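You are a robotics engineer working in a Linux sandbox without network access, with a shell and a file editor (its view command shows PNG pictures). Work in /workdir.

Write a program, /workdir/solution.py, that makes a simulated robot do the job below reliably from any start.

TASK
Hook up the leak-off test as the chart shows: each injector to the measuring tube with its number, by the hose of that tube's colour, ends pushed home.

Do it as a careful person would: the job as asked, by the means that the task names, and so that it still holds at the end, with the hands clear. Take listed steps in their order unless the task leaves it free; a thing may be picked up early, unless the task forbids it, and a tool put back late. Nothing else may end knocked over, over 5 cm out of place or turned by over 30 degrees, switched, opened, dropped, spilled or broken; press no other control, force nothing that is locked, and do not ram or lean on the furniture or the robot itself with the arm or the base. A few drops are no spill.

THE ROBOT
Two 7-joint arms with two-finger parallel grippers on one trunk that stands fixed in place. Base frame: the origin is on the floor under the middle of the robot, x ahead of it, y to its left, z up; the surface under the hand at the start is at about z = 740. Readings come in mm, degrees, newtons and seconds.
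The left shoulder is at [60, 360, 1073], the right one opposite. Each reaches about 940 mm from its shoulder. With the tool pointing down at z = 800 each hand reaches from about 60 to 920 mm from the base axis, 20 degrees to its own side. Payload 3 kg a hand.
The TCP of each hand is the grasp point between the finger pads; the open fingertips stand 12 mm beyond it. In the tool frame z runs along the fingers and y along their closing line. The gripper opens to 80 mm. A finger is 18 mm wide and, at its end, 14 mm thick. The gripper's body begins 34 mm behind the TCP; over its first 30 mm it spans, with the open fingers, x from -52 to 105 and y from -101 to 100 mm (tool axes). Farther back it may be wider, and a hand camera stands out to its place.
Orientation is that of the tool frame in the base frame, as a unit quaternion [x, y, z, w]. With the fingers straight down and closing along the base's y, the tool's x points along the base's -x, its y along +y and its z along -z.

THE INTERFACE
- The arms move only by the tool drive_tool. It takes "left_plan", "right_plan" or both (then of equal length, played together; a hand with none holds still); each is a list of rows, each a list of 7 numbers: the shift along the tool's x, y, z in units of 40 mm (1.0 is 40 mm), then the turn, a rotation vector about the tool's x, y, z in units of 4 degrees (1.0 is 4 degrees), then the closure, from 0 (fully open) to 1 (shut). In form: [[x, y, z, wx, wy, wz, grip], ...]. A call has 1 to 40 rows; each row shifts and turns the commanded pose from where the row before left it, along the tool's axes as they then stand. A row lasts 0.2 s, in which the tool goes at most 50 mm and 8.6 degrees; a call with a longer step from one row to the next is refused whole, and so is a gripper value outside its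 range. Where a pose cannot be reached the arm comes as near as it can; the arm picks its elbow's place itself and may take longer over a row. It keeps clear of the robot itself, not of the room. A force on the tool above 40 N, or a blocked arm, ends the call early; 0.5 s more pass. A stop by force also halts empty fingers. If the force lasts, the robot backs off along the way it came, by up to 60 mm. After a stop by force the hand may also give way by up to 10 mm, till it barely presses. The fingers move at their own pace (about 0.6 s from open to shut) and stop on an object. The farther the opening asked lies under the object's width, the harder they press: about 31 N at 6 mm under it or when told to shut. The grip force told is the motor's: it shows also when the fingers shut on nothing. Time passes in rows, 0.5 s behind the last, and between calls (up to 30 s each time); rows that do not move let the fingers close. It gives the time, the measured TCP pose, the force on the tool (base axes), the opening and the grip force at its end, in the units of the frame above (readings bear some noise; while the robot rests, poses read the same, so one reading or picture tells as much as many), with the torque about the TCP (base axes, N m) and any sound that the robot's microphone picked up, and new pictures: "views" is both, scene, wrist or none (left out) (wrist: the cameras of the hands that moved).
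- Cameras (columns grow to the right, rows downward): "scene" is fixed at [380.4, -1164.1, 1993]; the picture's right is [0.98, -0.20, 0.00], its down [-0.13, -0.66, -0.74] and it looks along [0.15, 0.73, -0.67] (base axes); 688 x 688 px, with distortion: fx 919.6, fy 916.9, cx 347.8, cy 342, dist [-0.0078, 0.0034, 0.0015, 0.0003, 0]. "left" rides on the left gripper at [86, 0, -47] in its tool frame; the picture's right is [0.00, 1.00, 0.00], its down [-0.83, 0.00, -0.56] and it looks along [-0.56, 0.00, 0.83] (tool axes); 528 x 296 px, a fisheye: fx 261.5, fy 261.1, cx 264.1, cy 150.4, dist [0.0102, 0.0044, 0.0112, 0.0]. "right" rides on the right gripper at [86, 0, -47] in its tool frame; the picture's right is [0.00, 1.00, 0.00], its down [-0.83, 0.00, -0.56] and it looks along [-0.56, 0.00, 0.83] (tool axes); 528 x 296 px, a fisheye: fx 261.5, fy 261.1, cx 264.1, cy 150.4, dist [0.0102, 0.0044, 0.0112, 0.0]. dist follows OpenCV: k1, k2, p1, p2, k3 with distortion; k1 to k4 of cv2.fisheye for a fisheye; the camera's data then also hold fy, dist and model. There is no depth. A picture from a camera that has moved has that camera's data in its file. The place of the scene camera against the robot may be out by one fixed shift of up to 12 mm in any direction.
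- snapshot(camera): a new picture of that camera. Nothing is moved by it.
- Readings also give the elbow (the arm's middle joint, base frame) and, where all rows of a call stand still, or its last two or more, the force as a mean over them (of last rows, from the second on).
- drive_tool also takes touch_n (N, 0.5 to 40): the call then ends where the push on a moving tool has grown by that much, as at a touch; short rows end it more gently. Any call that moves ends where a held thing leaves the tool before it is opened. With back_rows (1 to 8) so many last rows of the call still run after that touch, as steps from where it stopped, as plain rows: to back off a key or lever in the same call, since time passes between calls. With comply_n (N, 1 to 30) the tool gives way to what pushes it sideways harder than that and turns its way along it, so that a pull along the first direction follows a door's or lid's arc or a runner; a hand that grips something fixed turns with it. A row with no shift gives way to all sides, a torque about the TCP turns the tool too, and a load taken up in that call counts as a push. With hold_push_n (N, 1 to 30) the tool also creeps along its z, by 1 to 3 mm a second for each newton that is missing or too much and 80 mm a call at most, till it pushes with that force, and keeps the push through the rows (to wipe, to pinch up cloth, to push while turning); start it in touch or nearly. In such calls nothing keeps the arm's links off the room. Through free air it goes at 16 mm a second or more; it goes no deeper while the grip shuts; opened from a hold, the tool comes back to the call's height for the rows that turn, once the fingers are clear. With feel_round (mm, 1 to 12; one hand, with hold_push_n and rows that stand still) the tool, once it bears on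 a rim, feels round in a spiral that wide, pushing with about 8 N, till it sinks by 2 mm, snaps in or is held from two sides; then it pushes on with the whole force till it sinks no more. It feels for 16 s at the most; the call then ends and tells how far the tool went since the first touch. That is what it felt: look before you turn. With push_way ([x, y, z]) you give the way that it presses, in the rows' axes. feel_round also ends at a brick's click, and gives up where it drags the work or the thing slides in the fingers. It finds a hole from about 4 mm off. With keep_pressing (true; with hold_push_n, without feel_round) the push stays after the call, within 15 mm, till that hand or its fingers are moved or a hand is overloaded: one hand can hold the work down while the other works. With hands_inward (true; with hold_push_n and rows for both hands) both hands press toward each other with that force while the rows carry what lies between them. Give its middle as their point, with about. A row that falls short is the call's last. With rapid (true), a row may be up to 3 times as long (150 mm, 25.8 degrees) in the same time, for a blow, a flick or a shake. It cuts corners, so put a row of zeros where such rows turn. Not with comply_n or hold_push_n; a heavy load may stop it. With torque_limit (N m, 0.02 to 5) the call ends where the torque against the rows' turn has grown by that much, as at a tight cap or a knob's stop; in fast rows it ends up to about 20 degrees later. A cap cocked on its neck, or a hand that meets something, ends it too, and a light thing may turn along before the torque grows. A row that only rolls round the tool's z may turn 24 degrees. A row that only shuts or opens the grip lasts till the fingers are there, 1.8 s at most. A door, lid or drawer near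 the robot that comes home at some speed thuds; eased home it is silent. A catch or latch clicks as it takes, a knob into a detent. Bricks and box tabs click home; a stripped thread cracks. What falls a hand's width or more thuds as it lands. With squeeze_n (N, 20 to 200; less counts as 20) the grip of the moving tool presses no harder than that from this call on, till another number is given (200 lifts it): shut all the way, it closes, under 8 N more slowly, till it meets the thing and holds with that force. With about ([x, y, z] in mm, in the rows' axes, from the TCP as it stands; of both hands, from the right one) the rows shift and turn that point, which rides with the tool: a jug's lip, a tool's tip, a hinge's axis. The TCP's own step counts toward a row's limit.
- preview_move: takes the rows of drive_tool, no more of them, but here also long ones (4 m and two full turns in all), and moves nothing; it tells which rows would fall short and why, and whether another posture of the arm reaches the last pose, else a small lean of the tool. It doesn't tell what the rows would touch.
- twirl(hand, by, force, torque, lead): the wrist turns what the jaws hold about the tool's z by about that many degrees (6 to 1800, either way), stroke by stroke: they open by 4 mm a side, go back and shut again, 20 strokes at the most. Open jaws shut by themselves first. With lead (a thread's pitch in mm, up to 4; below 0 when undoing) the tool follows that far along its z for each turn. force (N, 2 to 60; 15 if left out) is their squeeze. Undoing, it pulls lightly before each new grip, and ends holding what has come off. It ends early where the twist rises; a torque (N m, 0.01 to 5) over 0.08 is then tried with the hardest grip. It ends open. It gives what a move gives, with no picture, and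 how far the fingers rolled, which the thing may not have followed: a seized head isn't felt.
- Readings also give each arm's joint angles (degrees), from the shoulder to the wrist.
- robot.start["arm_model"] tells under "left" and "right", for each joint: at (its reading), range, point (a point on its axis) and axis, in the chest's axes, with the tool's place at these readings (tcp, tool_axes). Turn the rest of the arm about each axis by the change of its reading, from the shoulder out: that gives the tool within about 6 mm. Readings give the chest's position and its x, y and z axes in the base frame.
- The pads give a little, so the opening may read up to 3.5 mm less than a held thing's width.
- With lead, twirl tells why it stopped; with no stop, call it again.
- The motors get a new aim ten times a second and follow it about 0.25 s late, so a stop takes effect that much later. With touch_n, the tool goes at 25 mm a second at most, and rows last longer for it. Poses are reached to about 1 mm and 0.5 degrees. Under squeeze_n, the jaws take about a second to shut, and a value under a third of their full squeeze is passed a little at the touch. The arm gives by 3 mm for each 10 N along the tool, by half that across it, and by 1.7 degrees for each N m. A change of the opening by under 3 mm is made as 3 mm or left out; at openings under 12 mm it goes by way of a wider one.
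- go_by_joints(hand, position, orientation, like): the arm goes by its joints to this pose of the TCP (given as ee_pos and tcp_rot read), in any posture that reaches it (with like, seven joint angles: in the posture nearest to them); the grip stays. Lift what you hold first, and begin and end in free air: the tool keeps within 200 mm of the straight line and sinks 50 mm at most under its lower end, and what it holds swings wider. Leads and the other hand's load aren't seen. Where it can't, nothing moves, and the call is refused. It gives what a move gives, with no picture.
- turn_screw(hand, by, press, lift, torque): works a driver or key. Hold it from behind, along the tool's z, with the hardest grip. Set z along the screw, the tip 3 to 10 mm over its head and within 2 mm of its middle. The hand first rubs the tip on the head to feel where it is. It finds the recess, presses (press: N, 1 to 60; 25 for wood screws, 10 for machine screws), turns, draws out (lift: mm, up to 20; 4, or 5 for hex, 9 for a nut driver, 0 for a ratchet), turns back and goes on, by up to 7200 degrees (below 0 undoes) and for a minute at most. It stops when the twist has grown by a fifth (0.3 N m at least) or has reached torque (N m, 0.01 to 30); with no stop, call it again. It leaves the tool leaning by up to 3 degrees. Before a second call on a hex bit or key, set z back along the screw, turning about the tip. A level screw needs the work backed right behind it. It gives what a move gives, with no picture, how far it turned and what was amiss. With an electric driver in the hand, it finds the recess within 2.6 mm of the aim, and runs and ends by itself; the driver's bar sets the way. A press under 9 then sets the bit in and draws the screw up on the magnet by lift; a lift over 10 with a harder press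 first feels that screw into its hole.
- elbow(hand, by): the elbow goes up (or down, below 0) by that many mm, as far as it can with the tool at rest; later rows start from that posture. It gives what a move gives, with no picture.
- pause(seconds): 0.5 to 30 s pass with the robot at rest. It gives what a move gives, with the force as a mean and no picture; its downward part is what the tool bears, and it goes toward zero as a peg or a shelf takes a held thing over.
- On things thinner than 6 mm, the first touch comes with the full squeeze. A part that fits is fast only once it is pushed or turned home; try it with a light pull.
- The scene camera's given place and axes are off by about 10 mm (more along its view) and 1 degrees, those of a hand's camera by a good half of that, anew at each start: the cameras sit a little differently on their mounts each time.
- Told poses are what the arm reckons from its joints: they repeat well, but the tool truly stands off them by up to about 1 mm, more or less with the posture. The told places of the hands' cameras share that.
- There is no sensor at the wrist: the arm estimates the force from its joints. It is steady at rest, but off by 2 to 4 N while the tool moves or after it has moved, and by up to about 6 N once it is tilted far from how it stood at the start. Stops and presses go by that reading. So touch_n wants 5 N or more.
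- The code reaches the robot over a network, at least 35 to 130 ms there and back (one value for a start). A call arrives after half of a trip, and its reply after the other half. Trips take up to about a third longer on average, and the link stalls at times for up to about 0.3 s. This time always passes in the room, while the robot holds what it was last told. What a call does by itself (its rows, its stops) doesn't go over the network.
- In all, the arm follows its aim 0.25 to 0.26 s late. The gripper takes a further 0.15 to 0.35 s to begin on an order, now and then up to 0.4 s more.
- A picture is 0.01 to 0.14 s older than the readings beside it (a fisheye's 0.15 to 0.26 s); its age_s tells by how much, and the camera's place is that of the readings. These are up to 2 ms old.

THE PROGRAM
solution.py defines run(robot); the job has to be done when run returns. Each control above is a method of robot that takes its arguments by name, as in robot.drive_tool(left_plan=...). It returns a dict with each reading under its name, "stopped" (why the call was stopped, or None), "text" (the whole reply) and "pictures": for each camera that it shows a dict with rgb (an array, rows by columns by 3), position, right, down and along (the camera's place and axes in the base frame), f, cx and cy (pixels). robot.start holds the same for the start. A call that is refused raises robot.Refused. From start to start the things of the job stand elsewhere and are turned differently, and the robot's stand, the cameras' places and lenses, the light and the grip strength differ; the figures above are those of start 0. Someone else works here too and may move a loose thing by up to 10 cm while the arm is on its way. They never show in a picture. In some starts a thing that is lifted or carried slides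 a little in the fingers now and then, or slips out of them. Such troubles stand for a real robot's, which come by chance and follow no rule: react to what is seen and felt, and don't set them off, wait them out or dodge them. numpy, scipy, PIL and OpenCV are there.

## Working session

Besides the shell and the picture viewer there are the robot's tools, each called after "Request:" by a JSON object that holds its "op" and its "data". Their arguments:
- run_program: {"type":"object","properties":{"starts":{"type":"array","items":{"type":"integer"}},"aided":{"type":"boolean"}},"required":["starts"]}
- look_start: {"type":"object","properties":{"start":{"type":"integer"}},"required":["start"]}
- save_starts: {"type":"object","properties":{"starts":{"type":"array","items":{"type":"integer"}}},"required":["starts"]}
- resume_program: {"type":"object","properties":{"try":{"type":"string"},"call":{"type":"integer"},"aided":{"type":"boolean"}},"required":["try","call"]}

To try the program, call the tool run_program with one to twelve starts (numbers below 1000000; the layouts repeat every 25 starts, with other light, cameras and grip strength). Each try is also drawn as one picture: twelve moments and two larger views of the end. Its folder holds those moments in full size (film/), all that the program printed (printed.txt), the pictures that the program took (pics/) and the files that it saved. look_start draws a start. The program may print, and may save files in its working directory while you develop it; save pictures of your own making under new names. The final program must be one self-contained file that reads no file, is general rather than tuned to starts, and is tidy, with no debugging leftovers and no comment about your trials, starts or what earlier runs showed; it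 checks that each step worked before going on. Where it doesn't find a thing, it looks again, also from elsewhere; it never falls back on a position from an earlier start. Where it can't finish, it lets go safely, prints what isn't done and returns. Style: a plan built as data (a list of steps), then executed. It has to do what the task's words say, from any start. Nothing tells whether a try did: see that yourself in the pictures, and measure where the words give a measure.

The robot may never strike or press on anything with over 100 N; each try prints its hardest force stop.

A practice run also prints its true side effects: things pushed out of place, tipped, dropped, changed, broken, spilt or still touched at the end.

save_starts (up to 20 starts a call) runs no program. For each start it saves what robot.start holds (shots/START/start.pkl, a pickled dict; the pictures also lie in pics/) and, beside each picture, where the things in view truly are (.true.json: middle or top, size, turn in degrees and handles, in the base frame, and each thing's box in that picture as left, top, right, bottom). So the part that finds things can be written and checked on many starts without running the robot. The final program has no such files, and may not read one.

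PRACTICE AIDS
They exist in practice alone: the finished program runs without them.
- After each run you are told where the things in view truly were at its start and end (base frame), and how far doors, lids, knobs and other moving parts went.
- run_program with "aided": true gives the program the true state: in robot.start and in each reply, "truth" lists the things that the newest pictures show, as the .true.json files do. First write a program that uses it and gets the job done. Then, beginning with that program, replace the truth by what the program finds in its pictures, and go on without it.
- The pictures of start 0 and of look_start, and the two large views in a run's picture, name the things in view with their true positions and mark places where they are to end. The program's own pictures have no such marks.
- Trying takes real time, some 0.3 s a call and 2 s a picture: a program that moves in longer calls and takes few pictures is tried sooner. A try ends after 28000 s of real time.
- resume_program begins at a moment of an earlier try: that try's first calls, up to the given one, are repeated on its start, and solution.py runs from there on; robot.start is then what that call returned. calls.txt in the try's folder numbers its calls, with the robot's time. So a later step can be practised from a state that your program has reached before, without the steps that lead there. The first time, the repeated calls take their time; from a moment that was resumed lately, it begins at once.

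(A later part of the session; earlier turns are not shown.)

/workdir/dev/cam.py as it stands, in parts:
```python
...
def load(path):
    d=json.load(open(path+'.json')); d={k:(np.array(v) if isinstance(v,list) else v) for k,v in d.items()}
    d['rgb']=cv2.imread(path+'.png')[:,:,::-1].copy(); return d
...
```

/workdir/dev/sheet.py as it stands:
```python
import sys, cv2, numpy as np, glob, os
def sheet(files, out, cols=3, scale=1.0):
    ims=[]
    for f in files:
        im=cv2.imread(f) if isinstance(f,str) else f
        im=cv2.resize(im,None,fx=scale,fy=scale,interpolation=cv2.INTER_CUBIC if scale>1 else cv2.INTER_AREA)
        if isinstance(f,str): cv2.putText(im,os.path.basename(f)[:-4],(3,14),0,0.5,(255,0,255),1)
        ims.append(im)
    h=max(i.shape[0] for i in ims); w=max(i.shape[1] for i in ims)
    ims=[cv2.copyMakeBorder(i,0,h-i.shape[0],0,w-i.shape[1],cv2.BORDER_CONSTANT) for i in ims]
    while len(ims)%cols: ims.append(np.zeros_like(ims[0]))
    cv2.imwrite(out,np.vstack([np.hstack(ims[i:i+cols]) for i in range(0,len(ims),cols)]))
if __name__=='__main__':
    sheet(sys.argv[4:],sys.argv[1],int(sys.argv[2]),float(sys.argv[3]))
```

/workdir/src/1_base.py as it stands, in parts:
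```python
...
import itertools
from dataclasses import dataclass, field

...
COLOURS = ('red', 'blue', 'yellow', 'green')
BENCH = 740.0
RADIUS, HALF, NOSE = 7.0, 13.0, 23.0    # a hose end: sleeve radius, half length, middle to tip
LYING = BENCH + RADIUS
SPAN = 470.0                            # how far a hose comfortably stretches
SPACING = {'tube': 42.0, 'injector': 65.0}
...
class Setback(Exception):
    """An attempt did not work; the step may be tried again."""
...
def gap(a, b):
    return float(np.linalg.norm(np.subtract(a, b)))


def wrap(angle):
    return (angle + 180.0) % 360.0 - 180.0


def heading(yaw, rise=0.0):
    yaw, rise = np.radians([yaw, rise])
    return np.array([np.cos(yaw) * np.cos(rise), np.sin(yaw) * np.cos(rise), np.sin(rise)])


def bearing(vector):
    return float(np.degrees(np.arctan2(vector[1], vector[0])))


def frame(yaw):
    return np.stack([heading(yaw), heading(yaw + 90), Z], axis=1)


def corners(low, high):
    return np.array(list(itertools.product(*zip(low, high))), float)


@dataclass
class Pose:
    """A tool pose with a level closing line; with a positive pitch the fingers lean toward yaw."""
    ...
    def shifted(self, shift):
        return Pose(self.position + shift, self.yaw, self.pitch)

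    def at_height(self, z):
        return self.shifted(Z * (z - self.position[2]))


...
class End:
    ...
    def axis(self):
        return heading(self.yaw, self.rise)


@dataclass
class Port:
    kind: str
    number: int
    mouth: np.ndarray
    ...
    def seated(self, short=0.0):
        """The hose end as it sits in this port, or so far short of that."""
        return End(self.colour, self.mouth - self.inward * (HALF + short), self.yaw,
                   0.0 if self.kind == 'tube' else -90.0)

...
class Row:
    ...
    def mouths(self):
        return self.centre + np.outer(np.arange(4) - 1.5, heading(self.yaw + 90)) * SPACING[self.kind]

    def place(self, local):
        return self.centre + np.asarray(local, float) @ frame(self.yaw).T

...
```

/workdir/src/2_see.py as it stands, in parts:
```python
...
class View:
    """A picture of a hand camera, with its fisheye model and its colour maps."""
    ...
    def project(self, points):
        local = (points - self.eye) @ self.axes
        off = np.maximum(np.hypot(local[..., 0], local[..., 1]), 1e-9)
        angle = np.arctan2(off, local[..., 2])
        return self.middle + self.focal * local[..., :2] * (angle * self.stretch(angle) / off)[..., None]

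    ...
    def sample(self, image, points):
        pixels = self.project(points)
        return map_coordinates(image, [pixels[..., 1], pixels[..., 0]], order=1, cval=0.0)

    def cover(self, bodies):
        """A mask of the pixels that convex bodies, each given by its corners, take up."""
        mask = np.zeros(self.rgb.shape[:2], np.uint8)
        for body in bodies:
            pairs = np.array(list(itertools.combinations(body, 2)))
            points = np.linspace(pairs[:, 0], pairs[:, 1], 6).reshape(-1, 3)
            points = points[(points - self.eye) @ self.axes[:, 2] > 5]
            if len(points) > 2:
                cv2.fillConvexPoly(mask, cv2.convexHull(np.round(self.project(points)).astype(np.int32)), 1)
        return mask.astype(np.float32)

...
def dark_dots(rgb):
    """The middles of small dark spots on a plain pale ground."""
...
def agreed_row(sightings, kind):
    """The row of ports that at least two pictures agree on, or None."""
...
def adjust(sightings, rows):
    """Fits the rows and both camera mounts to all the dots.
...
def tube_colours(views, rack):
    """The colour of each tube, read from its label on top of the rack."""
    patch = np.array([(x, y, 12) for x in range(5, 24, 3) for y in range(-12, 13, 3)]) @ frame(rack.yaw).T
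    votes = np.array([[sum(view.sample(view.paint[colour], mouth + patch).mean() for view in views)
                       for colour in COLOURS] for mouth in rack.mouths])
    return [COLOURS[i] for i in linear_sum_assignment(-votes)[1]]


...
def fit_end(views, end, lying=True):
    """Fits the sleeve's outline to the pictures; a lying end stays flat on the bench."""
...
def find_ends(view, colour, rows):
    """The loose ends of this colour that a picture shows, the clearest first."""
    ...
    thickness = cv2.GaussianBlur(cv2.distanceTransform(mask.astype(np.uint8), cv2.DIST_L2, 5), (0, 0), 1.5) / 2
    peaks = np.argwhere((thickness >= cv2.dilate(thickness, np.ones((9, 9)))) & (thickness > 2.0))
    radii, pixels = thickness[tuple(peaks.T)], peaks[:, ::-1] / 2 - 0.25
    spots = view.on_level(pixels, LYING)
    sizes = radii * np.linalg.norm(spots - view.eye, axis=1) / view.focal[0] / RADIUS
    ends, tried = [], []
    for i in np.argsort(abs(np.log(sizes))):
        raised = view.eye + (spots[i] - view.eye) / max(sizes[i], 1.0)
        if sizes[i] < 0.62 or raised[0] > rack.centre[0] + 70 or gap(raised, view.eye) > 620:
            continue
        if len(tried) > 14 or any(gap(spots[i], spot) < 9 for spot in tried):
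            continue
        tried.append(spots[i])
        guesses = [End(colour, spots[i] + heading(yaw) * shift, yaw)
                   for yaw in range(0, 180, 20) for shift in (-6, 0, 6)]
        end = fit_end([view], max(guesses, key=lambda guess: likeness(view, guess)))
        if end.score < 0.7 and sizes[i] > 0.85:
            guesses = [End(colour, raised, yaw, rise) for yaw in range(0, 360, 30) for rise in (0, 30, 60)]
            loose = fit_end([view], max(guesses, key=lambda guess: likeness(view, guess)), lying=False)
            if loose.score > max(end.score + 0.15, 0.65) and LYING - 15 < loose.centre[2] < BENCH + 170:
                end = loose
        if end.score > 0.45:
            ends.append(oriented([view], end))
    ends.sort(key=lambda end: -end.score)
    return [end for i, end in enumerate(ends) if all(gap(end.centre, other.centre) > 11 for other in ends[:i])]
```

```bash
cd /workdir && tail -45 runs/007_start0/log.txt | cut -c1-220; python3 dev/sheet.py v/a.png 3 1 runs/007_start0/pics/0{06,09,10,70,72,74,77,80,83,86,96,99}_left.png; ls runs/008_start0/pics runs/006_start0/pics | grep png
```

```text
l go [658.8 195.9 761.5] err [ 1.  -0.1 -0.1] [ 0.2  0.1 -0.2] None F [-1.9, -2.2, 2.1] o 52.1 0.1 j [ 15  40  -2 121 -12  -1  15] 
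l jaws [657.7 196.  762.1] err [-0.1 -0.   0.5] [ 0.2 -0.  -0.2] None F [-0.7, -2.3, 3.4] o 25.1 31.0 j [ 16  40  -2 121 -12  -1  15] 
l go [657.9 196.2 781.2] err [ 0.1  0.2 -0.4] [ 0.1  0.1 -0.1] None F [-0.7, -2.2, 0.5] o 25.1 31.4 j [ 15  37  -1 122 -12   1  14] 
[[614.0, 203.0, 747.0], [664.0, 195.0, 766.0]]
l go [657.9 195.6 762. ] err [ 0.1 -0.4  0.4] [ 0.2 -0.  -0.2] None F [-2.5, -3.7, 4.5] o 25.1 31.1 j [ 16  40  -2 121 -11  -1  15] 
l jaws [658.2 195.7 761.1] err [ 0.4 -0.3 -0.5] [ 0.2 -0.  -0.2] None F [-1.5, -2.6, 3.2] o 52.1 0.1 j [ 16  40  -2 121 -11  -1  15] 
l go [658.5 195.7 791.7] err [ 0.7 -0.3  0.1] [ 0.2 -0.  -0.2] None F [-2.1, -1.6, 2.4] o 52.1 0.0 j [ 15  35  -1 123 -11   2  14] 
l jaws [658.4 195.8 791.3] err [ 0.6 -0.2 -0.3] [ 0.2 -0.  -0.2] None F [-1.6, -1.9, 2.8] o 52.1 0.0 j [ 15  35  -1 123 -11   2  14] 
l go [658.2 195.9 790.5] err [ 0.1 -0.1 -0.1] [ 0.2 -0.  -0.2] None F [-1.7, -2.3, 3.7] o 52.1 0.1 j [ 15  36  -1 123 -11   2  14] 
l go [658.1 195.9 760.5] err [-0.  -0.1 -0.1] [ 0.2 -0.  -0.2] None F [-1.6, -2.9, 3.7] o 52.1 0.1 j [ 16  40  -2 121 -11  -1  14] 
l jaws [658.2 195.8 761.5] err [ 0.1 -0.2  0.9] [ 0.2 -0.2 -0. ] None F [-1.7, -2.2, 3.7] o 24.7 30.4 j [ 16  40  -2 121 -11  -1  14] 
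l go [658.3 196.  780.5] err [ 0.2  0.  -0.1] [ 0.2 -0.2 -0.2] None F [-0.6, -1.3, 0.4] o 24.7 31.5 j [ 15  37  -1 122 -11   0  14] 
[[614.0, 203.0, 747.0], [667.0, 194.0, 766.0]]
l go [658.1 195.8 761.3] err [-0.  -0.2  0.7] [ 0.2 -0.2 -0. ] None F [-2.3, -4.6, 3.6] o 25.1 31.2 j [ 16  40  -2 121 -11  -1  14] 
l jaws [658.3 195.9 760.1] err [ 0.2 -0.1 -0.5] [ 0.2 -0.2 -0. ] None F [-0.8, -1.5, 1.4] o 52.1 0.0 j [ 16  40  -2 121 -11  -1  14] 
l go [658.4 195.9 790.5] err [ 0.3 -0.1 -0.1] [ 0.2 -0.2 -0. ] None F [-3.5, -2.0, 2.2] o 52.1 0.0 j [ 15  36  -1 123 -11   1  14] 
l jaws [658.2 196.  790.2] err [ 0.1  0.  -0.4] [ 0.2 -0.2 -0. ] None F [-3.6, -2.0, 2.3] o 52.1 0.1 j [ 15  36  -1 123 -11   1  14] 
l go [659.3 195.8 789. ] err [ 0.8 -0.1 -0.7] [ 0.2 -0.2 -0. ] None F [-3.0, -0.6, 2.5] o 52.1 0.1 j [ 15  36  -1 123 -11   1  14] 
l go [659.1 196.  759.8] err [0.6 0.1 0.1] [ 0.2 -0.2 -0. ] None F [-1.3, -1.8, 3.6] o 51.7 0.0 j [ 16  40  -2 121 -11  -1  14] 
l jaws [659.  196.  760.8] err [0.5 0.1 1.1] [ 0.1 -0.3 -0. ] None F [-1.5, -3.6, 5.8] o 25.1 30.9 j [ 16  40  -2 121 -11  -1  14] 
l go [659.1 196.1 779.6] err [ 0.6  0.2 -0.1] [ 0.2 -0.2 -0. ] None F [-1.7, -2.5, 3.0] o 25.1 30.9 j [ 15  37  -1 122 -11   0  14] 
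[[614.0, 203.0, 747.0], [669.0, 194.0, 766.0]]
l go [659.  195.9 760.8] err [ 0.5 -0.   1.1] [ 0.2 -0.3 -0. ] None F [-1.4, -3.4, 3.7] o 25.1 31.0 j [ 16  40  -2 121 -11  -1  14] 
l jaws [659.3 196.  759.6] err [ 0.8  0.1 -0.1] [ 0.1  0.1 -0. ] None F [-2.9, -2.5, 2.4] o 52.1 0.1 j [ 16  40  -2 121 -11  -1  14] 
l go [659.  195.7 789.6] err [ 0.5 -0.2 -0.1] [ 0.1 -0.  -0. ] None F [-2.5, -2.4, 1.4] o 52.1 0.1 j [ 15  36  -1 123 -11   2  14] 
l go [600.6 149.7 900.1] err [ 0.6 -0.3  0.1] [ 0.1 -0.3  0.1] None F [-1.3, -0.9, 0.4] o 52.1 0.0 j [ 18  19   4 121  -2  40  22] 
l jaws [600.8 149.6 900.4] err [ 0.8 -0.4  0.4] [ 0.1 -0.2  0. ] None F [-0.8, -1.7, -1.5] o 27.7 0.1 j [ 18  19   4 121  -2  40  22] 
l go [595.4  45.7 806.5] err [ 0.2 -0.1  0.2] [-0.1  0.  -0. ] None F [-1.4, 0.3, -0.5] o 27.7 0.0 j [ 12  38  13 108  42  43  56] 
l go [595.3  45.8 756.5] err [0.1 0.  0.2] [ 0.1 -0.   0.1] None F [-0.7, 1.6, -1.3] o 27.7 0.0 j [ 12  45  13 106  43  40  53] 
l jaws [595.4  45.8 756.5] err [0.2 0.  0.2] [ 0.1 -0.   0.1] None F [-0.6, 1.2, -2.0] o 12.5 31.0 j [ 12  45  13 106  43  40  53] 
l go [596.   46.1 956.3] err [0.8 0.3 0. ] [ 0.1 -0.   0.1] None F [-2.5, 0.9, -3.4] o 12.5 30.6 j [ 12  22  12 110  38  56  66] 
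l go [620.5 200.1 980.3] err [0.5 0.1 0.3] [-0.2  0.3  0.1] None F [-1.2, -0.9, 0.3] o 12.5 30.9 j [  9  12   7 117  -2  51  17] 
l go [743.7 183.6 938. ] err [1.  0.8 0. ] [ 0.1  0.1 -0. ] None F [-2.3, -4.7, 4.9] o 12.5 31.0 j [-33  45  50 120  -1 -19 -41] 
l go [743.6 183.3 897.6] err [ 0.9  0.5 -0.4] [ 0.1  0.2 -0. ] None F [-3.1, -4.2, 2.9] o 12.5 31.0 j [-31  51  48 118  -3 -22 -42] 
l go [743.6 183.5 892.5] err [0.9 0.7 0.5] [ 0.1  0.2 -0. ] None F [-3.4, -3.8, 2.5] o 12.5 31.7 j [-31  51  47 118  -4 -22 -43] 
l go [743.6 182.9 890.3] err [0.9 0.1 1.3] [ 0.1  0.1 -0. ] None F [-2.4, -2.3, 4.0] o 12.5 31.2 j [-31  52  47 118  -4 -23 -43] 
l go [743.5 183.  889.8] err [0.8 0.2 3.8] [ 0.1 -0.1  0. ] None F [-3.2, -3.7, 8.5] o 12.5 30.7 j [-31  52  47 118  -4 -23 -43] 
l go [742.8 183.1 887.5] err [0.1 0.3 4.5] [ 0.1 -0.1  0. ] None F [-7.1, -3.5, 12.5] o 12.5 30.9 j [-31  52  47 118  -4 -23 -43] 
l go [742.6 183.  883.2] err [-0.1  0.2  3.2] [-0.1 -0.3  0.2] None F [-7.2, -5.2, 17.9] o 12.5 31.5 j [-31  53  47 118  -4 -24 -43] 
l go [742.9 183.  881.6] err [0.2 0.2 4.6] [-0.  -0.4  0.2] None F [-8.5, -4.8, 20.3] o 12.5 30.7 j [-30  53  47 118  -5 -24 -43] 
      ['heard: snap']
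l go [743.1 182.6 879.5] err [ 0.4 -0.2  5.5] [-0.3 -0.6  0. ] None F [-10.7, -4.9, 29.5] o 12.5 31.5 j [-30  54  46 117  -4 -25 -43] 
l jaws [743.1 182.6 879.5] err [0. 0. 0.] [-0.1 -0.  -0.1] None F [-3.3, -6.1, 2.0] o 29.6 0.1 j [-30  54  46 118  -5 -25 -43] 
l go [703.4 210.9 900.7] err [  0.6   0.1 -13.2] [ 0.2  1.3 -0.6] None F [-3.0, -5.0, 1.7] o 29.6 0.0 j [-39  47  50 128  -6 -25 -41] 
l go [623.8 266.9 968.4] err [ 0.9 -0.4 -1.1] [ 0. -0.  0.] None F [0.0, -5.1, 1.2] o 29.6 0.0 j [-67  36  69 146 -15 -22 -33] 
000_left.png
000_right.png
000_scene.png
005_right.png
007_right.png
009_right.png
011_right.png
012_scene.png
014_right.png
015_scene.png
017_right.png
018_scene.png
020_right.png
031_right.png
032_scene.png
034_right.png
036_right.png
039_right.png
040_scene.png
042_right.png
043_scene.png
000_left.png
000_right.png
000_scene.png
011_right.png
016_right.png
023_right.png
029_right.png
036_right.png
042_right.png
049_right.png
056_right.png
063_right.png
```

View /workdir/v/a.png

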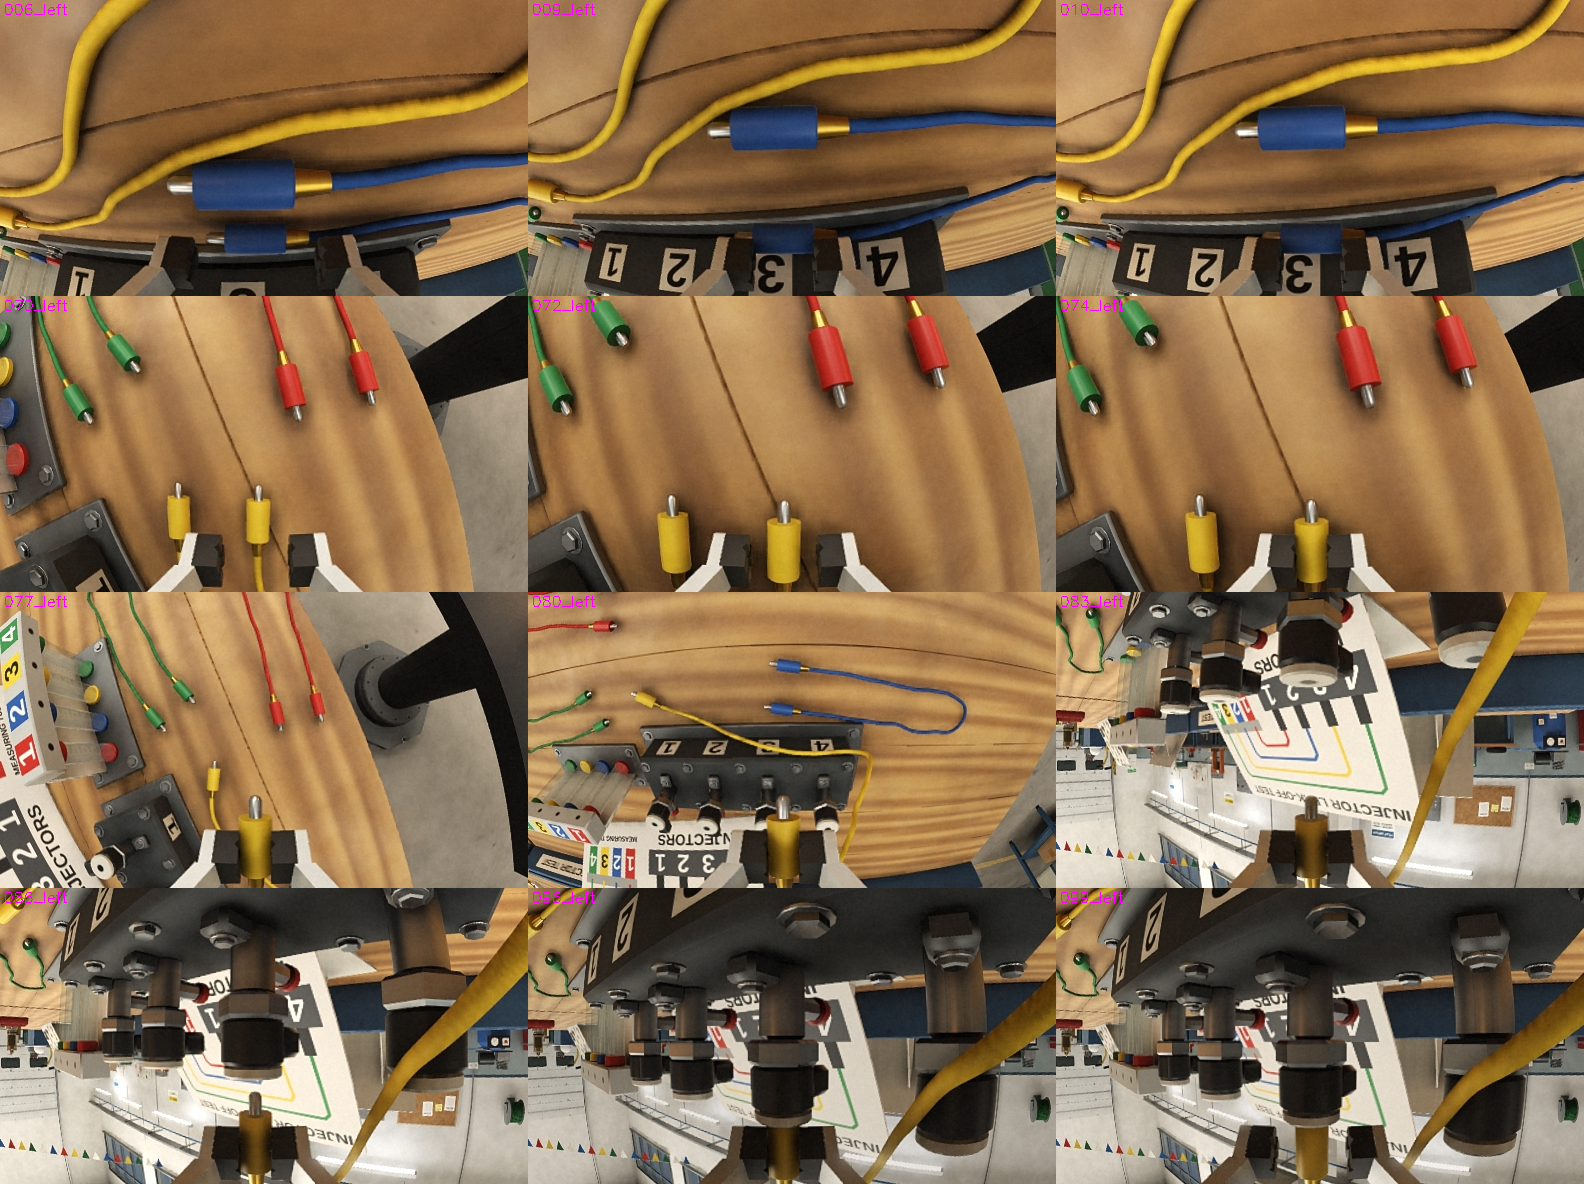

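```bash
cd /workdir && sed -n '/^def run/,$p' runs/005_start0/solution.py; tail -5 runs/007_start0/calls.txt | cut -c1-200; python3 - <<'E'
import json,numpy as np
for s in range(25):
    T={};K={}
    for h in ('left','right','scene'):
        for th in json.load(open(f'shots/{s}/pics/000_{h}.true.json'))['things']:
            if 'end' in th['name']: T[tuple(int(v) for v in th['centre'][:2])]=th['name'][0]
            elif 'hose' not in th['name']: K[th['name']]=th.get('centre')
    print(s,' '.join(f"{c}{k[0]},{k[1]}" for k,c in sorted(T.items(),key=lambda kv:'rbyg'.index(kv[1]))),K if s<1 else '')
E
```

```text
def run(robot):
    L, R = Arm(robot, 'left'), Arm(robot, 'right')
    log = []
    def shot(a, p, Q):
        r = a.go(p, Q, tail=1)
        pic = a.snap(); log.append((a.hand, a.p, a.R, pic))
    for a, b, s, y in ((R, L, -1, -60), (L, R, 1, 110)):
        b.go([450, -s * 420, 1100], ori())
        shot(a, [600, y, 1050], ori(0, 0))
        shot(a, [670, y + 60, 980], ori(0, 10))
        shot(a, [670, y - 60, 980], ori(0, 10))
        shot(a, [680, y, 930], ori(0, 30))
        shot(a, [680, y - 60, 960], ori(35, 15))
        shot(a, [680, y + 60, 960], ori(-35, 15))
        shot(a, [680, y + s * 60, 1000], ori(0, -15))
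        shot(a, [580, y, 950], ori(0, 0))
        a.go([500, s * 300, 1080], ori())
    pickle.dump(log, open('log.pkl', 'wb'))
89 90.7 s snapshot
90 90.8 s snapshot
91 93.5 s drive_tool
92 93.6 s snapshot
93 93.7 s snapshot
0 r493,-17 r543,-26 b614,203 b663,195 y594,43 y639,22 g637,-97 g684,-81 {}
1 r538,-92 r583,-70 b624,-3 b674,-8 y525,-21 y567,6 g636,-153 g680,-130 
2 r497,-57 r540,-32 b619,192 b669,196 y484,104 y533,92 g620,37 g669,47 
3 r561,-89 r610,-101 b681,-70 b729,-86 y554,58 y597,85 g678,-180 g725,-195 
4 r491,-20 r536,0 b606,50 b647,78 y507,181 y556,188 g626,-52 g672,-68 
5 r646,23 r695,14 b690,219 b716,192 y582,111 y632,95 g672,-127 g718,-108 
6 r557,-220 r619,-189 b661,126 b706,104 y533,53 y576,81 g660,-63 g709,-73 
7 r510,-20 r560,-25 b613,186 b661,170 y526,101 y576,103 g627,-68 g675,-83 
8 r511,-95 r558,-105 b629,185 b674,163 y509,89 y554,67 g646,-109 g658,-136 
9 r507,95 r556,88 b584,261 b633,255 y487,166 y534,185 g615,49 g665,38 
10 r495,28 r541,10 b661,209 b678,217 y555,83 y604,69 g607,-1 g651,-23 
11 r548,-179 r593,-161 b669,39 b715,20 y645,-79 y691,-99 g691,-168 g741,-172 
12 r500,-80 r547,-62 b571,230 b622,231 y533,72 y577,67 g657,-156 g700,-127 
13 r672,-26 r721,-15 b678,164 b725,147 y559,147 y602,122 g556,-79 g601,-107 
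14 r509,-1 r559,-7 b592,209 b641,204 y562,146 y608,126 g613,44 g663,42 
15 r495,17 r541,-2 b629,135 b678,137 y614,54 y660,36 g575,-70 g624,-81 
16 r508,-88 r550,-50 b597,152 b646,142 y497,47 y538,76 g619,-83 g692,-121 
17 r511,-54 r558,-71 b541,132 b638,170 y633,37 y674,65 g646,-148 g691,-127 
18 r503,-7 r553,-10 b625,61 b675,64 y517,108 y567,110 g645,-71 g691,-89 
19 r533,63 r577,35 b669,216 b714,195 y600,106 y649,112 g685,12 g729,-10 
20 r555,20 r604,29 b616,215 b665,227 y515,176 y565,181 g619,-42 g658,-11 
21 r493,-35 r539,-55 b630,213 b677,199 y516,120 y565,130 g607,-70 g651,-47 
22 r567,108 r616,118 b687,258 b717,274 y553,274 y593,264 g692,19 g734,47 
23 r605,-27 r653,-41 b602,61 b646,85 y489,157 y539,164 g505,22 g547,-4 
24 r557,2 r609,-11 b602,252 b644,227 y504,129 y551,111 g593,-107 g639,-88 
```

```bash
cd /workdir
cat > src/3_arm.py <<'E'
# ---------------------------------------------------------------- the arms

def lattice(low, high, step=14):
    return np.array(list(itertools.product(*[np.linspace(a, b, int((b - a) // step) + 2) for a, b in zip(low, high)])))


def finger_boxes(opening):
    """The pads and their brackets, as pairs of opposite corners in the tool frame."""
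    half = opening / 2
    return [np.array(box) * (1, side, 1) for side in (-1, 1)
            for box in (((-9.5, half, -8), (9.5, half + 14, 12)), ((-11, half + 3, -34), (11, half + 30, -8)))]


BODY = np.vstack([lattice((-32, -101, -100), (32, 101, -34)), lattice((-52, -30, -110), (105, 30, -40)),
                  lattice((-52, -52, -260), (52, 52, -100), 26)])


@dataclass
class Grip:
    """A way to hold a sleeve: the tool's yaw against the tip's, and its pitch over a lying sleeve."""
    turn: float
    lean: float

    @property
    def lengthwise(self):
        return abs(self.turn) == 90

    @property
    def gape(self):
        return 50.0 if self.lengthwise else 28.0

    @property
    def width(self):
        return 25.0 if self.lengthwise else 13.0

    def pose(self, end):
        if self.lengthwise:
            pose = Pose(end.centre + 3.5 * Z, end.yaw + self.turn, self.lean)
            return pose.shifted(-12 * pose.axes[:, 2])
        cos, sin = heading(abs(self.lean))[:2]
        above, behind = 12 * cos + 9 * sin + 1.3 - RADIUS, 12 * sin + 9 * cos - 9.5
        return Pose(end.centre + heading(end.yaw, end.rise + 90) * above - end.axis * behind,
                    end.yaw + self.turn, self.lean + end.rise * heading(self.turn)[0])


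class Arm:
    """Takes one hand through tool poses, and keeps track of where it was last told to be."""

    def __init__(self, robot, hand):
        self.robot, self.hand = robot, hand
        self.side = 1 if hand == 'left' else -1
        self.mount = np.zeros(6)
        self.gape = 80.0
        self.sounds = []
        self.pose = Pose(np.zeros(3))
        self.read(robot.start)
        self.resync()

    def read(self, reply):
        self.position = np.array(reply[f'{self.hand}_ee_pos'], float)
        self.axes = Rotation.from_quat(reply[f'{self.hand}_tcp_rot']).as_matrix()
        self.force = np.array(reply[f'{self.hand}_force'], float)
        self.opening = reply[f'{self.hand}_opening']
        self.sounds += [line for line in reply.get('text', '').splitlines() if line.startswith('heard')]

    def heard(self, sound):
        return any(sound in line for line in self.sounds)

    def resync(self):
        yaw = self.pose.yaw + wrap(bearing(self.axes[:, 1]) - 90 - self.pose.yaw)
        pitch = np.degrees(np.arctan2(self.axes[:, 2] @ heading(yaw), -self.axes[2, 2]))
        self.pose = Pose(self.position, yaw, pitch)
        self.aim = self.position, self.axes

    def unwound(self, pose):
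        """The same pose with its yaw inside the range of this wrist."""
        return Pose(pose.position, wrap(pose.yaw + 60 * self.side) - 60 * self.side, pose.pitch)

    def slack(self, pose):
        """A rough measure of how far inside this arm's reach a pose lies."""
        wrist = pose.position - 207 * pose.axes[:, 2] - (60, 360 * self.side, 1073)
        spin = 180 - abs(self.unwound(pose).yaw + 60 * self.side)
        return min(705 - np.hypot(np.hypot(*wrist[:2]) - 88, wrist[2]), 3 * spin)

    def rows(self, poses, step, turn):
        (position, axes), rows = self.aim, []
        for pose in between([self.pose] + [self.unwound(pose) for pose in poses], step, turn):
            shift = (pose.position - position) @ axes / 40
            spin = Rotation.from_matrix(axes.T @ pose.axes).as_rotvec(degrees=True) / 4
            rows.append([float(value) for value in (*shift, *spin, 1 - self.gape / 80)])
            position, axes = pose.position, pose.axes
        return rows

    def reaches(self, poses):
        if min(self.slack(pose) for pose in poses) < -25:
            return False
        try:
            reply = self.robot.preview_move(**{f'{self.hand}_plan': self.rows(poses, 200, 45)})
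        except self.robot.Refused:
            return False
        return 'every row is in reach' in reply['text']

    def drive(self, poses, step=35.0, turn=6.5, **options):
        """Plays a path; returns why it was stopped, if it was."""
        rows = self.rows(list(poses) + [poses[-1]], step, turn)
        for first in range(0, len(rows), 40):
            reply = self.robot.drive_tool(**{f'{self.hand}_plan': rows[first:first + 40]}, **options)
            self.read(reply)
            if reply['stopped']:
                self.resync()
                return reply['stopped']
        self.pose = self.unwound(poses[-1])
        self.aim = self.pose.position, self.pose.axes
        return None

    def move(self, poses, step=35.0, turn=6.5):
        """Plays a path through free air and checks that the hand arrived."""
        for path in (poses, poses[-1:]):
            stopped = self.drive(path, step, turn)
            if stopped:
                raise Setback(f'the {self.hand} arm was stopped: {stopped}')
            if gap(self.position, self.pose.position) < 2.5:
                return
            self.resync()
        raise Setback(f'the {self.hand} hand did not get where it was sent')

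    def route(self, start, goal, height=CRUISE):
        """A path that rises, crosses above everything on the bench, and comes down."""
        return [pose.at_height(max(pose.position[2], height)) for pose in (start, goal)] + [goal]

    def travel(self, goal):
        self.move(self.route(self.pose, goal))

    def rest(self):
        goal = Pose(np.array([380.0, 520.0 * self.side, 1080.0]))
        if gap(self.position, goal.position) > 10:
            self.travel(goal)

    def jaws(self, gape):
        if gape != self.gape:
            self.gape = gape
            self.read(self.robot.drive_tool(**{f'{self.hand}_plan': [[0.0] * 6 + [1 - gape / 80]]}))

    def look(self):
        picture = self.robot.snapshot(camera=self.hand)['pictures'][self.hand]
        fingers = [self.position + corners(*box) @ self.axes.T for box in finger_boxes(self.opening)]
        return View(picture, self.hand, self.mount, fingers)

    def look_from(self, pose):
        self.travel(pose)
        return self.look()


E
python3 - <<'E'
import re
p='/workdir/src/1_base.py'; s=open(p).read()
s=s.replace("""SPAN = 470.0 ""","""CRUISE = 975.0                          # the tool clears the kit and its hoses at this height
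SPAN = 470.0 """)
s=s.replace('''@dataclass
class End:''','''def between(poses, step, turn):
    """Poses along a path, no farther apart than step and turn; the first one is left out."""
    for a, b in zip(poses, poses[1:]):
        shift, yaw, pitch = b.position - a.position, b.yaw - a.yaw, b.pitch - a.pitch
        count = int(max(np.linalg.norm(shift) / step, np.hypot(yaw, pitch) / turn)) + 1
        for share in np.arange(1, count + 1) / count:
            yield Pose(a.position + shift * share, a.yaw + yaw * share, a.pitch + pitch * share)


@dataclass
class End:''')
s=s.replace("from dataclasses import dataclass, field","from dataclasses import dataclass, replace")
open(p,'w').write(s)
p='/workdir/src/2_see.py'; s=open(p).read()
s=s.replace('''        if sizes[i] < 0.62 or raised[0] > rack.centre[0] + 70 or gap(raised, view.eye) > 620:''','''        if sizes[i] < 0.62 or spots[i][0] > rack.centre[0] + 85 or gap(raised, view.eye) > 620:''')
s=s.replace('''        if end.score > 0.45:
''','''        if end.score > 0.45 and view.shows(end.centre + np.outer([-NOSE, NOSE], end.axis)):
''')
s=s.replace('''    def cover(self, bodies):''','''    def shows(self, points):
        pixels = self.project(points)
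        return bool(((pixels > 4) & (pixels < np.array(self.rgb.shape[1::-1]) - 5)).all())

    def cover(self, bodies):''')
open(p,'w').write(s)
E
cat > src/4_job.py <<'E'
# ---------------------------------------------------------------- the job

PLUGGING_GRIPS = {'tube': [Grip(0, 12), Grip(0, 20)], 'injector': [Grip(180, -40)]}
CARRYING_GRIPS = [Grip(turn, lean) for turn in (90, -90) for lean in (0, 20, -20)] + [Grip(0, 12), Grip(180, -15)]
HOVER = 30.0


class Job:
    def __init__(self, robot):
        self.arms = {hand: Arm(robot, hand) for hand in ('left', 'right')}
        self.rows, self.ports = [], {}
        self.last_seen = {}

    def take_turn(self, hand):
        """Gives the space over the bench to one arm."""
        for arm in self.arms.values():
            if arm.hand != hand:
                arm.rest()
        return self.arms[hand]

    # ---- the kit

    def survey(self):
        sightings = []

        def sight(hand, poses):
            arm = self.take_turn(hand)
            for pose in poses:
                if arm.slack(pose) > 0:
                    view = arm.look_from(pose)
                    sightings.append((view, dark_dots(view.rgb)))

        for kind, hand, y in (('tube', 'right', -130), ('injector', 'left', 145)):
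            for x, aside, z, pitch in ((650, 50, 990, 10), (650, -50, 990, 10), (690, 0, 960, 20), (660, 130, 970, 15),
                                       (660, -130, 970, 15), (600, 0, 1000, 25), (720, 0, 1000, 5)):
                sight(hand, [Pose(np.array([x, y + aside, z]), 0, pitch)])
                row = agreed_row(sightings, kind)
                if row:
                    break
            else:
                raise Setback(f'the {kind} ports were not found')
            sight(hand, [Pose(row.centre * (1, 1, 0) + (x, aside, z), yaw, pitch) for x, aside, z, yaw, pitch in (
                (-75, -60, 960, 35, 15), (-70, 0, 935, 0, 30), (-75, 60, 960, -35, 15), (-70, 0, 1000, 0, -15),
                (-150, 0, 950, 0, 5), (-90, 110 * -self.arms[hand].side, 965, 20 * -self.arms[hand].side, 18))])
        self.rows, mounts, counts = adjust(sightings, [agreed_row(sightings, kind) for kind in SPACING])
        if min(counts.values()) < 14:
            raise Setback('too few ports were seen to calibrate the cameras')
        for hand, arm in self.arms.items():
            arm.mount = mounts[hand]
        views = [view for view, _ in sightings]
        self.number_ports(tube_colours(views, self.rows[0]))

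    def number_ports(self, colours):
        """As on the chart, both rows count outward from where they meet."""
        middle = np.mean([row.centre for row in self.rows], axis=0)
        for row in self.rows:
            order = np.argsort(np.linalg.norm(row.mouths - middle, axis=1))
            for number, i in enumerate(order, 1):
                colour = colours[i] if row.kind == 'tube' else self.ports['tube', number].colour
                self.ports[row.kind, number] = Port(row.kind, number, row.mouths[i], row.yaw, colour)

    def anchors(self, colour):
        return [port for port in self.ports.values() if port.colour == colour and port.done]

    def clearance(self, pose, gape):
        """The least distance between the kit and the hand in this pose."""
        hand = np.vstack([BODY] + [lattice(*np.sort(box, axis=0), 9) for box in finger_boxes(gape)])
        return min(row.clearance(pose.position + hand @ pose.axes.T) for row in self.rows)

    # ---- looking for hose ends

    def lookouts(self, colour):
        rack, block = (row.centre for row in self.rows)
        first = np.mean([end.centre[1] for end in self.last_seen[colour]]) if self.last_seen.get(colour) else None
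        middle = (rack[1] + block[1]) / 2
        for x, y, z, pitch in ((-150, middle if first is None else first, 990, -25), (-150, middle + 150, 990, -25),
                               (-150, middle - 150, 990, -25), (-260, middle, 930, 0), (-100, middle, 1000, -30),
                               (-150, middle + 350, 990, -25), (-150, middle - 350, 990, -25)):
            yield Pose(np.array([rack[0] + x, y, z]), 0, pitch)

    def loose_ends(self, view, colour):
        seats = [port.seated().centre for port in self.anchors(colour)]
        return [end for end in find_ends(view, colour, self.rows)
                if all(gap(view.project(end.centre), view.project(seat)) > 12 for seat in seats)]

    def search(self, colour):
        """Looks over the bench until it shows the loose ends of this hose; returns them and the pictures."""
        wanted, views, ends = 2 - len(self.anchors(colour)), [], []
        for pose in self.lookouts(colour):
            arm = max(self.arms.values(), key=lambda arm: min(arm.slack(pose), 40) - gap(arm.position, pose.position) / 50)
            if arm.slack(pose) < 0:
                continue
            views.append(self.take_turn(arm.hand).look_from(pose))
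            for other in COLOURS:
                found = self.loose_ends(views[-1], other)
                self.last_seen[other] = [end for end in found if end.score > 0.7] or self.last_seen.get(other)
                if other == colour:
                    ends += [end for end in found if all(gap(end.centre, known.centre) > 16 for known in ends)]
            clear = [end for end in ends if end.score > 0.7]
            if len(clear) >= wanted or (clear and len(views) > 1):
                break
        if not ends:
            raise Setback(f'no loose end of the {colour} hose can be seen')
        return sorted(clear or ends, key=lambda end: -end.score)[:wanted], views

    def examine(self, arm, grip, end):
        """Hovers over an end and measures it from close by."""
        arm.jaws(grip.gape)
        pose = grip.pose(end)
        aside = max((pose.axes[:, 1] * way * 45 + Z * 85 for way in (-1, 1)),
                    key=lambda shift: min(self.clearance(pose.shifted(shift), grip.gape), 30) + arm.slack(pose.shifted(shift)) / 10)
        views = [arm.look_from(pose.shifted(aside))]
        near = [found for found in self.loose_ends(views[0], end.colour) if gap(found.centre, end.centre) < 22]
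        if not near or abs(wrap(near[0].yaw - end.yaw)) > 35:
            raise Setback(f'the {end.colour} hose end is not where it was')
        end = min(near, key=lambda found: gap(found.centre, end.centre))
        above = grip.pose(end).shifted(HOVER * Z)
        arm.move([above.shifted(40 * Z), above])
        views.append(arm.look())
        end = fit_end(views, fit_end(views[1:], end, lying=end.lying), lying=False)
        if abs(end.centre[2] - LYING) < 2.5 and abs(end.rise) < 9:
            end = fit_end(views, end)
        if end.score < 0.55:
            raise Setback(f'the {end.colour} hose end is not clearly seen')
        return end, views

    # ---- choosing grips

    def clutter(self, views, grip, end):
        """How much of the bench under the fingers is taken up by other hoses, from 0 to 1."""
        reach = grip.gape / 2 + 14
        if grip.lengthwise:
            spots = [(a * way, b * side) for a in np.linspace(HALF + 4, reach, 6) for b in (7.5, 10) for way in (-1, 1) for side in (-1, 1)]
        else:
            spots = [(a, b * side) for a in np.linspace(-14, 10, 7) for b in np.linspace(RADIUS + 4, reach, 5) for side in (-1, 1)]
        level = np.array([(a, b, 0) for a, b in spots]) @ frame(end.yaw).T
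        points = (end.centre + level) * (1, 1, 0) + Z * (LYING + 3 if grip.lengthwise else BENCH + 3)
        return float(np.min([view.sample(view.paint['hose'], points) for view in views], axis=0).mean())

    def pick_path(self, grip, end):
        pose = grip.pose(end)
        return [pose.at_height(CRUISE), pose, pose.at_height(CRUISE)]

    def plug_path(self, grip, port, yaw):
        """From high over the bench to a little past home."""
        before, near, past = (grip.pose(replace(port.seated(short), yaw=yaw)) for short in (50, 15, -6))
        return [before.at_height(CRUISE), before, near, past]

    def plugging_ways(self, port, end):
        """The arms, grips and yaws by which an end might go straight into a port, the best first."""
        if port.kind == 'tube':
            ways = [(hand, port.yaw) for hand in ('right', 'left')]
        else:
            ways = [('left', port.yaw + 180 + yaw) for yaw in (-35, -20, -50, -5)]
        for (hand, yaw), grip in itertools.product(ways, PLUGGING_GRIPS[port.kind]):
            arm = self.arms[hand]
            path = self.pick_path(grip, end) + self.plug_path(grip, port, yaw)
            if min(arm.slack(pose) for pose in path) > 0 and self.clearance(grip.pose(end), grip.gape) > 5:
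                yield arm, grip, yaw, path

    def carrying_ways(self, end, goal, views):
        """The arms and grips by which an end might be laid elsewhere, the best first."""
        ways = []
        for arm, grip in itertools.product(self.arms.values(), CARRYING_GRIPS):
            path = self.pick_path(grip, end) + self.pick_path(grip, goal)
            slack = min(arm.slack(pose) for pose in path)
            spin = arm.unwound(path[-1]).yaw - arm.unwound(path[0]).yaw
            if slack > 0 and abs(spin) < 185:
                room = min(self.clearance(grip.pose(place), grip.gape) for place in (end, goal))
                if room > 4:
                    cost = (300 * self.clutter(views, grip, end) - min(slack, 60) / 6 - min(room, 20) / 2
                            + abs(grip.lean) / 10 + abs(arm.unwound(path[0]).yaw) / 30)
                    ways.append((cost, arm, grip, path))
        return [way[1:] for way in sorted(ways, key=lambda way: way[0])]

    def free_places(self, port, end, views, aim=None):
        """Places on the bench for an end, the best first: near aim, or else fit for going into the port."""
        rack = self.rows[0].centre
        ring = lambda radius: np.array([heading(yaw) * radius for yaw in range(0, 360, 20)])
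        disc, margin = np.vstack([ring(radius) for radius in (8, 16, 24, 32, 42)]), ring(60)
        seen = lambda name, points: np.max([view.sample(view.paint[name], points) for view in views], axis=0)
        places = []
        for x, y in itertools.product(np.arange(-260, -60, 20), np.arange(-260, 420, 20)):
            centre = np.array([rack[0] + x, rack[1] + y, LYING])
            if any(gap(centre, anchor.mouth) > SPAN - 60 for anchor in self.anchors(end.colour)):
                continue
            floor = centre - RADIUS * Z
            own = seen(end.colour, floor + disc) * (gap(centre, end.centre) < 80)
            bare = np.maximum(seen('wood', floor + disc), own).mean()
            level = np.maximum(seen('wood', floor + margin), seen('hose', floor + margin)).mean()
            if bare < 0.7:
                continue
            shift = centre - end.centre
            for turn in (0, 30, -30, 60, -60, 90, -90, 135, -135, 180):
                goal = End(end.colour, centre, wrap(end.yaw + turn))
                cost = (1500 * (1 - bare) + 400 * (1 - level) + 0.4 * np.linalg.norm(shift) + 0.7 * abs(turn)
                        + 0.3 * max(0, -shift @ goal.axis) + (0 if aim is None else gap(centre, aim)))
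                places.append((cost, goal))
        for _, goal in sorted(places, key=lambda place: place[0]):
            if aim is not None or any(min(arm.slack(pose) for pose in path) > 15 and self.clearance(grip.pose(goal), grip.gape) > 25
                                      for arm, grip, _, path in self.plugging_ways(port, goal)):
                yield goal

    # ---- handling hose ends

    def pick(self, arm, grip, end):
        pose = grip.pose(end)
        arm.move([pose.shifted(12 * Z), pose], step=10)
        arm.jaws(0.0)
        if abs(arm.opening - grip.width) > 2.2:
            width = arm.opening
            self.let_go(arm, grip)
            raise Setback(f'the grip on the {end.colour} hose end reads {width:.0f} mm')

    def let_go(self, arm, grip):
        arm.jaws(grip.gape)
        arm.move([arm.pose.shifted(40 * Z)], step=15)

    def carry(self, arm, grip, poses):
        for pose in poses:
            arm.move([pose], step=25, turn=5)
            if abs(arm.opening - grip.width) > 3:
                raise Setback('the hose end slipped out of the fingers')

    def relocate(self, port, ends, views, aim=None):
        """Lays one of these ends on a free part of the bench."""
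        for end in ends:
            for goal in itertools.islice(self.free_places(port, end, views, aim), 12):
                for arm, grip, path in self.carrying_ways(end, goal, views)[:3]:
                    if arm.reaches(path):
                        end, _ = self.examine(self.take_turn(arm.hand), grip, end)
                        self.pick(arm, grip, end)
                        height = LYING + (60 if gap(end.centre, goal.centre) < 120 else 130)
                        self.carry(arm, grip, arm.route(arm.pose, grip.pose(goal).shifted(10 * Z), height))
                        arm.move([grip.pose(goal)], step=8)
                        self.let_go(arm, grip)
                        self.last_seen[end.colour] = [goal]
                        return goal
        raise Setback(f'there is no way to move the {port.colour} hose')

    def push_home(self, arm, port, near, past):
        arm.move([near.shifted(near.position - arm.position)], step=8)
        arm.sounds.clear()
        arm.drive([past.shifted(arm.pose.position - near.position + port.inward * 4)], step=2, touch_n=30)
        if not arm.heard('snap'):
            raise Setback('the hose end did not snap home')

    def plug(self, port, arm, grip, yaw, end):
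        self.pick(arm, grip, end)
        arm.look()
        high, before, near, past = self.plug_path(grip, port, yaw)
        self.carry(arm, grip, [arm.pose.at_height(CRUISE), high, before, near])
        arm.look()
        try:
            self.push_home(arm, port, near, past)
        except Setback:
            arm.resync()
            arm.move([before], step=10)
            self.carry(arm, grip, arm.route(before, grip.pose(end).shifted(10 * Z)))
            arm.move([grip.pose(end)], step=8)
            self.let_go(arm, grip)
            raise
        arm.jaws(grip.gape)
        arm.resync()
        arm.move([arm.pose.shifted(-45 * arm.axes[:, 2])], step=15)
        arm.look()
        port.done = True

    def connect(self, kind, number):
        port, moved = self.ports[kind, number], None
        for _ in range(3):
            ends, views = self.search(port.colour)
            options = [(self.clutter(views, way[1], end), end, way) for end in ends for way in self.plugging_ways(port, end)]
            for clutter, end, (arm, grip, yaw, path) in options:
                if clutter < 0.03 and end.lying and arm.reaches(path):
                    end, close = self.examine(self.take_turn(arm.hand), grip, end)
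                    if end.lying and self.clutter(close, grip, end) < 0.03:
                        return self.plug(port, arm, grip, yaw, end)
                    break
            ends.sort(key=lambda end: end.centre[0] if moved is None else gap(end.centre, moved.centre))
            moved = self.relocate(port, ends, views)
        raise Setback('the hose end does not come to lie clear')

    def park(self, number):
        """Moves the free end of a hose out from under where the shorter runs will hang."""
        port = self.ports['injector', number]
        ends, views = self.search(port.colour)
        aim = self.ports['tube', number].mouth * (1, 1, 0) + (-150, -40, LYING)
        if ends[0].centre[1] > aim[1] + 50:
            self.relocate(port, ends, views, aim)

    def withdraw(self):
        for arm in self.arms.values():
            arm.rest()


PLAN = [('survey',), ('connect', 'tube', 4), ('park', 4),
        *[('connect', kind, number) for number in (1, 2, 3) for kind in ('tube', 'injector')],
        ('connect', 'injector', 4), ('withdraw',)]
ATTEMPTS = 4


def run(robot):
    job = Job(robot)
    for name, *arguments in PLAN:
        for _ in range(ATTEMPTS):
            try:
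                getattr(job, name)(*arguments)
                break
            except Setback as setback:
                print(name, *arguments, '-', setback)
    for port in job.ports.values():
        if not port.done:
            print('Not done:', port)
E
python3 - <<'E'
p='/workdir/src/1_base.py'; s=open(p).read()
s=s.replace('''        return heading(self.yaw, self.rise)

''','''        return heading(self.yaw, self.rise)

    @property
    def lying(self):
        return self.centre[2] == LYING and self.rise == 0

''',1)
open(p,'w').write(s)
E
cat > dev/debug.py <<'E'


# ======== debug wrapper (dev builds only)
import time as _time, pickle as _pickle, traceback as _tb
_LOG = open('log.txt', 'w'); _S = {'t': 0, 'n': 0, 'truth': None, 'views': []}
def _f(v):
    if isinstance(v, End): return f"End({v.colour[0]} {np.round(v.centre,1).tolist()} y{v.yaw:.0f} r{v.rise:.0f} s{v.score:.2f})"
    if isinstance(v, Pose): return f"P({np.round(v.position).astype(int).tolist()} {v.yaw:.0f} {v.pitch:.0f})"
    if isinstance(v, Arm): return v.hand[0].upper()
    if isinstance(v, View): return f"v{v.n}"
    if isinstance(v, Grip): return f"G({v.turn:.0f},{v.lean:.0f})"
    if isinstance(v, Port): return f"{v.kind[0]}{v.number}"
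    if isinstance(v, np.ndarray): return str(np.round(v, 1).tolist())
    if isinstance(v, (list, tuple)): return '[' + ' '.join(_f(x) for x in v) + ']'
    if isinstance(v, float): return f'{v:.2f}'
    return str(v)
def say(*a): print(f"#{_S['n']} {_S['t']:.0f}s", *[_f(x) for x in a], file=_LOG, flush=True)
class _Proxy:
    def __init__(s, robot): s._r = robot; s.start = robot.start; s.Refused = robot.Refused
    def __getattr__(s, name):
        def call(**kw):
            r = getattr(s._r, name)(**kw); _S['n'] += 1
            _S['t'] = r.get('time_s', _S['t'])
            if r.get('truth'): _S['truth'] = r['truth']
            extra = [l for l in r['text'].split('\n') if l and not l.startswith(('time_s', 'left_', 'right_', 'chest', 'left joints', 'right joints', 'pictures', 'truth'))]
            if name == 'preview_move':
                if 'every row' not in r['text']: say('   preview', list(kw)[0][0], r['text'][:150].replace('\n', ' '))
            elif name != 'snapshot' and (extra or r['stopped']): say('   !!', name, list(kw)[0][0], r['stopped'], str(extra)[:200])
            _S['last'] = r
            return r
        return call
def _trace(cls, name, enter=True):
    if not hasattr(cls, name): return
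    f = getattr(cls, name)
    def g(self, *a, **k):
        if enter: say(name, *a)
        try: r = f(self, *a, **k)
        except Setback as e:
            say('  XX', name, str(e)); raise
        if r is not None: say('  ->', name, r)
        return r
    setattr(cls, name, g)
for _n in ('connect', 'park', 'relocate', 'plug', 'examine', 'inspect', 'set_down', 'tug'): _trace(Job, _n)
for _n in ('search', 'pick', 'push_home', 'carry', 'shortfall', 'slip'): _trace(Job, _n, False)
_look = Arm.look
def _look2(self):
    v = _look(self); v.n = _S['n']
    T = _S['truth']; T = T.get('things', T) if isinstance(T, dict) else T
    _S['views'].append(dict(n=v.n, hand=self.hand, position=self.position, axes=self.axes, opening=self.opening, mount=self.mount, pose=(self.pose.position, self.pose.yaw, self.pose.pitch), truth=T, pic={k: x for k, x in _S['last']['pictures'][self.hand].items() if k != 'rgb'}))
    cv2.imwrite(f'v{v.n:03d}.png', v.rgb[:, :, ::-1])
    return v
Arm.look = _look2
_drive = Arm.drive
def _drive2(self, poses, *a, **k):
    r = _drive(self, poses, *a, **k); e = self.position - poses[-1].position
    if r or k or np.linalg.norm(e) > 2.5 or np.linalg.norm(self.force) > 11: say('     drive', self, poses[-1], 'err', e, 'F', self.force, 'o', float(self.opening), k or '')
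    return r
Arm.drive = _drive2
_jaws = Arm.jaws
def _jaws2(self, g):
    _jaws(self, g)
    if g == 0: say('     shut', self, self.pose, 'err', self.position - self.pose.position, 'F', self.force, 'o', float(self.opening))
Arm.jaws = _jaws2
_np = Job.number_ports
def _np2(self, c):
    _np(self, c); say('kit', [(r.centre, float(r.yaw)) for r in self.rows], [a.mount for a in self.arms.values()], c)
Job.number_ports = _np2
_run = run
def run(robot):
    t = _time.time()
    try: _run(_Proxy(robot))
    except Exception: print(_tb.format_exc()[-900:])
    _pickle.dump(_S['views'], open('views.pkl', 'wb'))
    print('calls', _S['n'], 'pics', len(_S['views']), 'sim', _S['t'], 'real', round(_time.time() - t))
E
cat > dev/build.sh <<'E'
#!/bin/bash
cd /workdir
python3 - "$1" <<'P'
import sys,glob
s='\n\n\n'.join(open(f).read().strip('\n') for f in sorted(glob.glob('src/*.py')))+'\n'
if sys.argv[1]=='dbg': s+=open('dev/debug.py').read()
open('solution.py','w').write(s)
compile(s,'solution.py','exec')
P
E
chmod +x dev/build.sh; dev/build.sh dbg; wc solution.py; python3 -m pyflakes solution.py 2>&1 | head
```

```text
  982  5446 46129 solution.py
python3.13: No module named pyflakes
```

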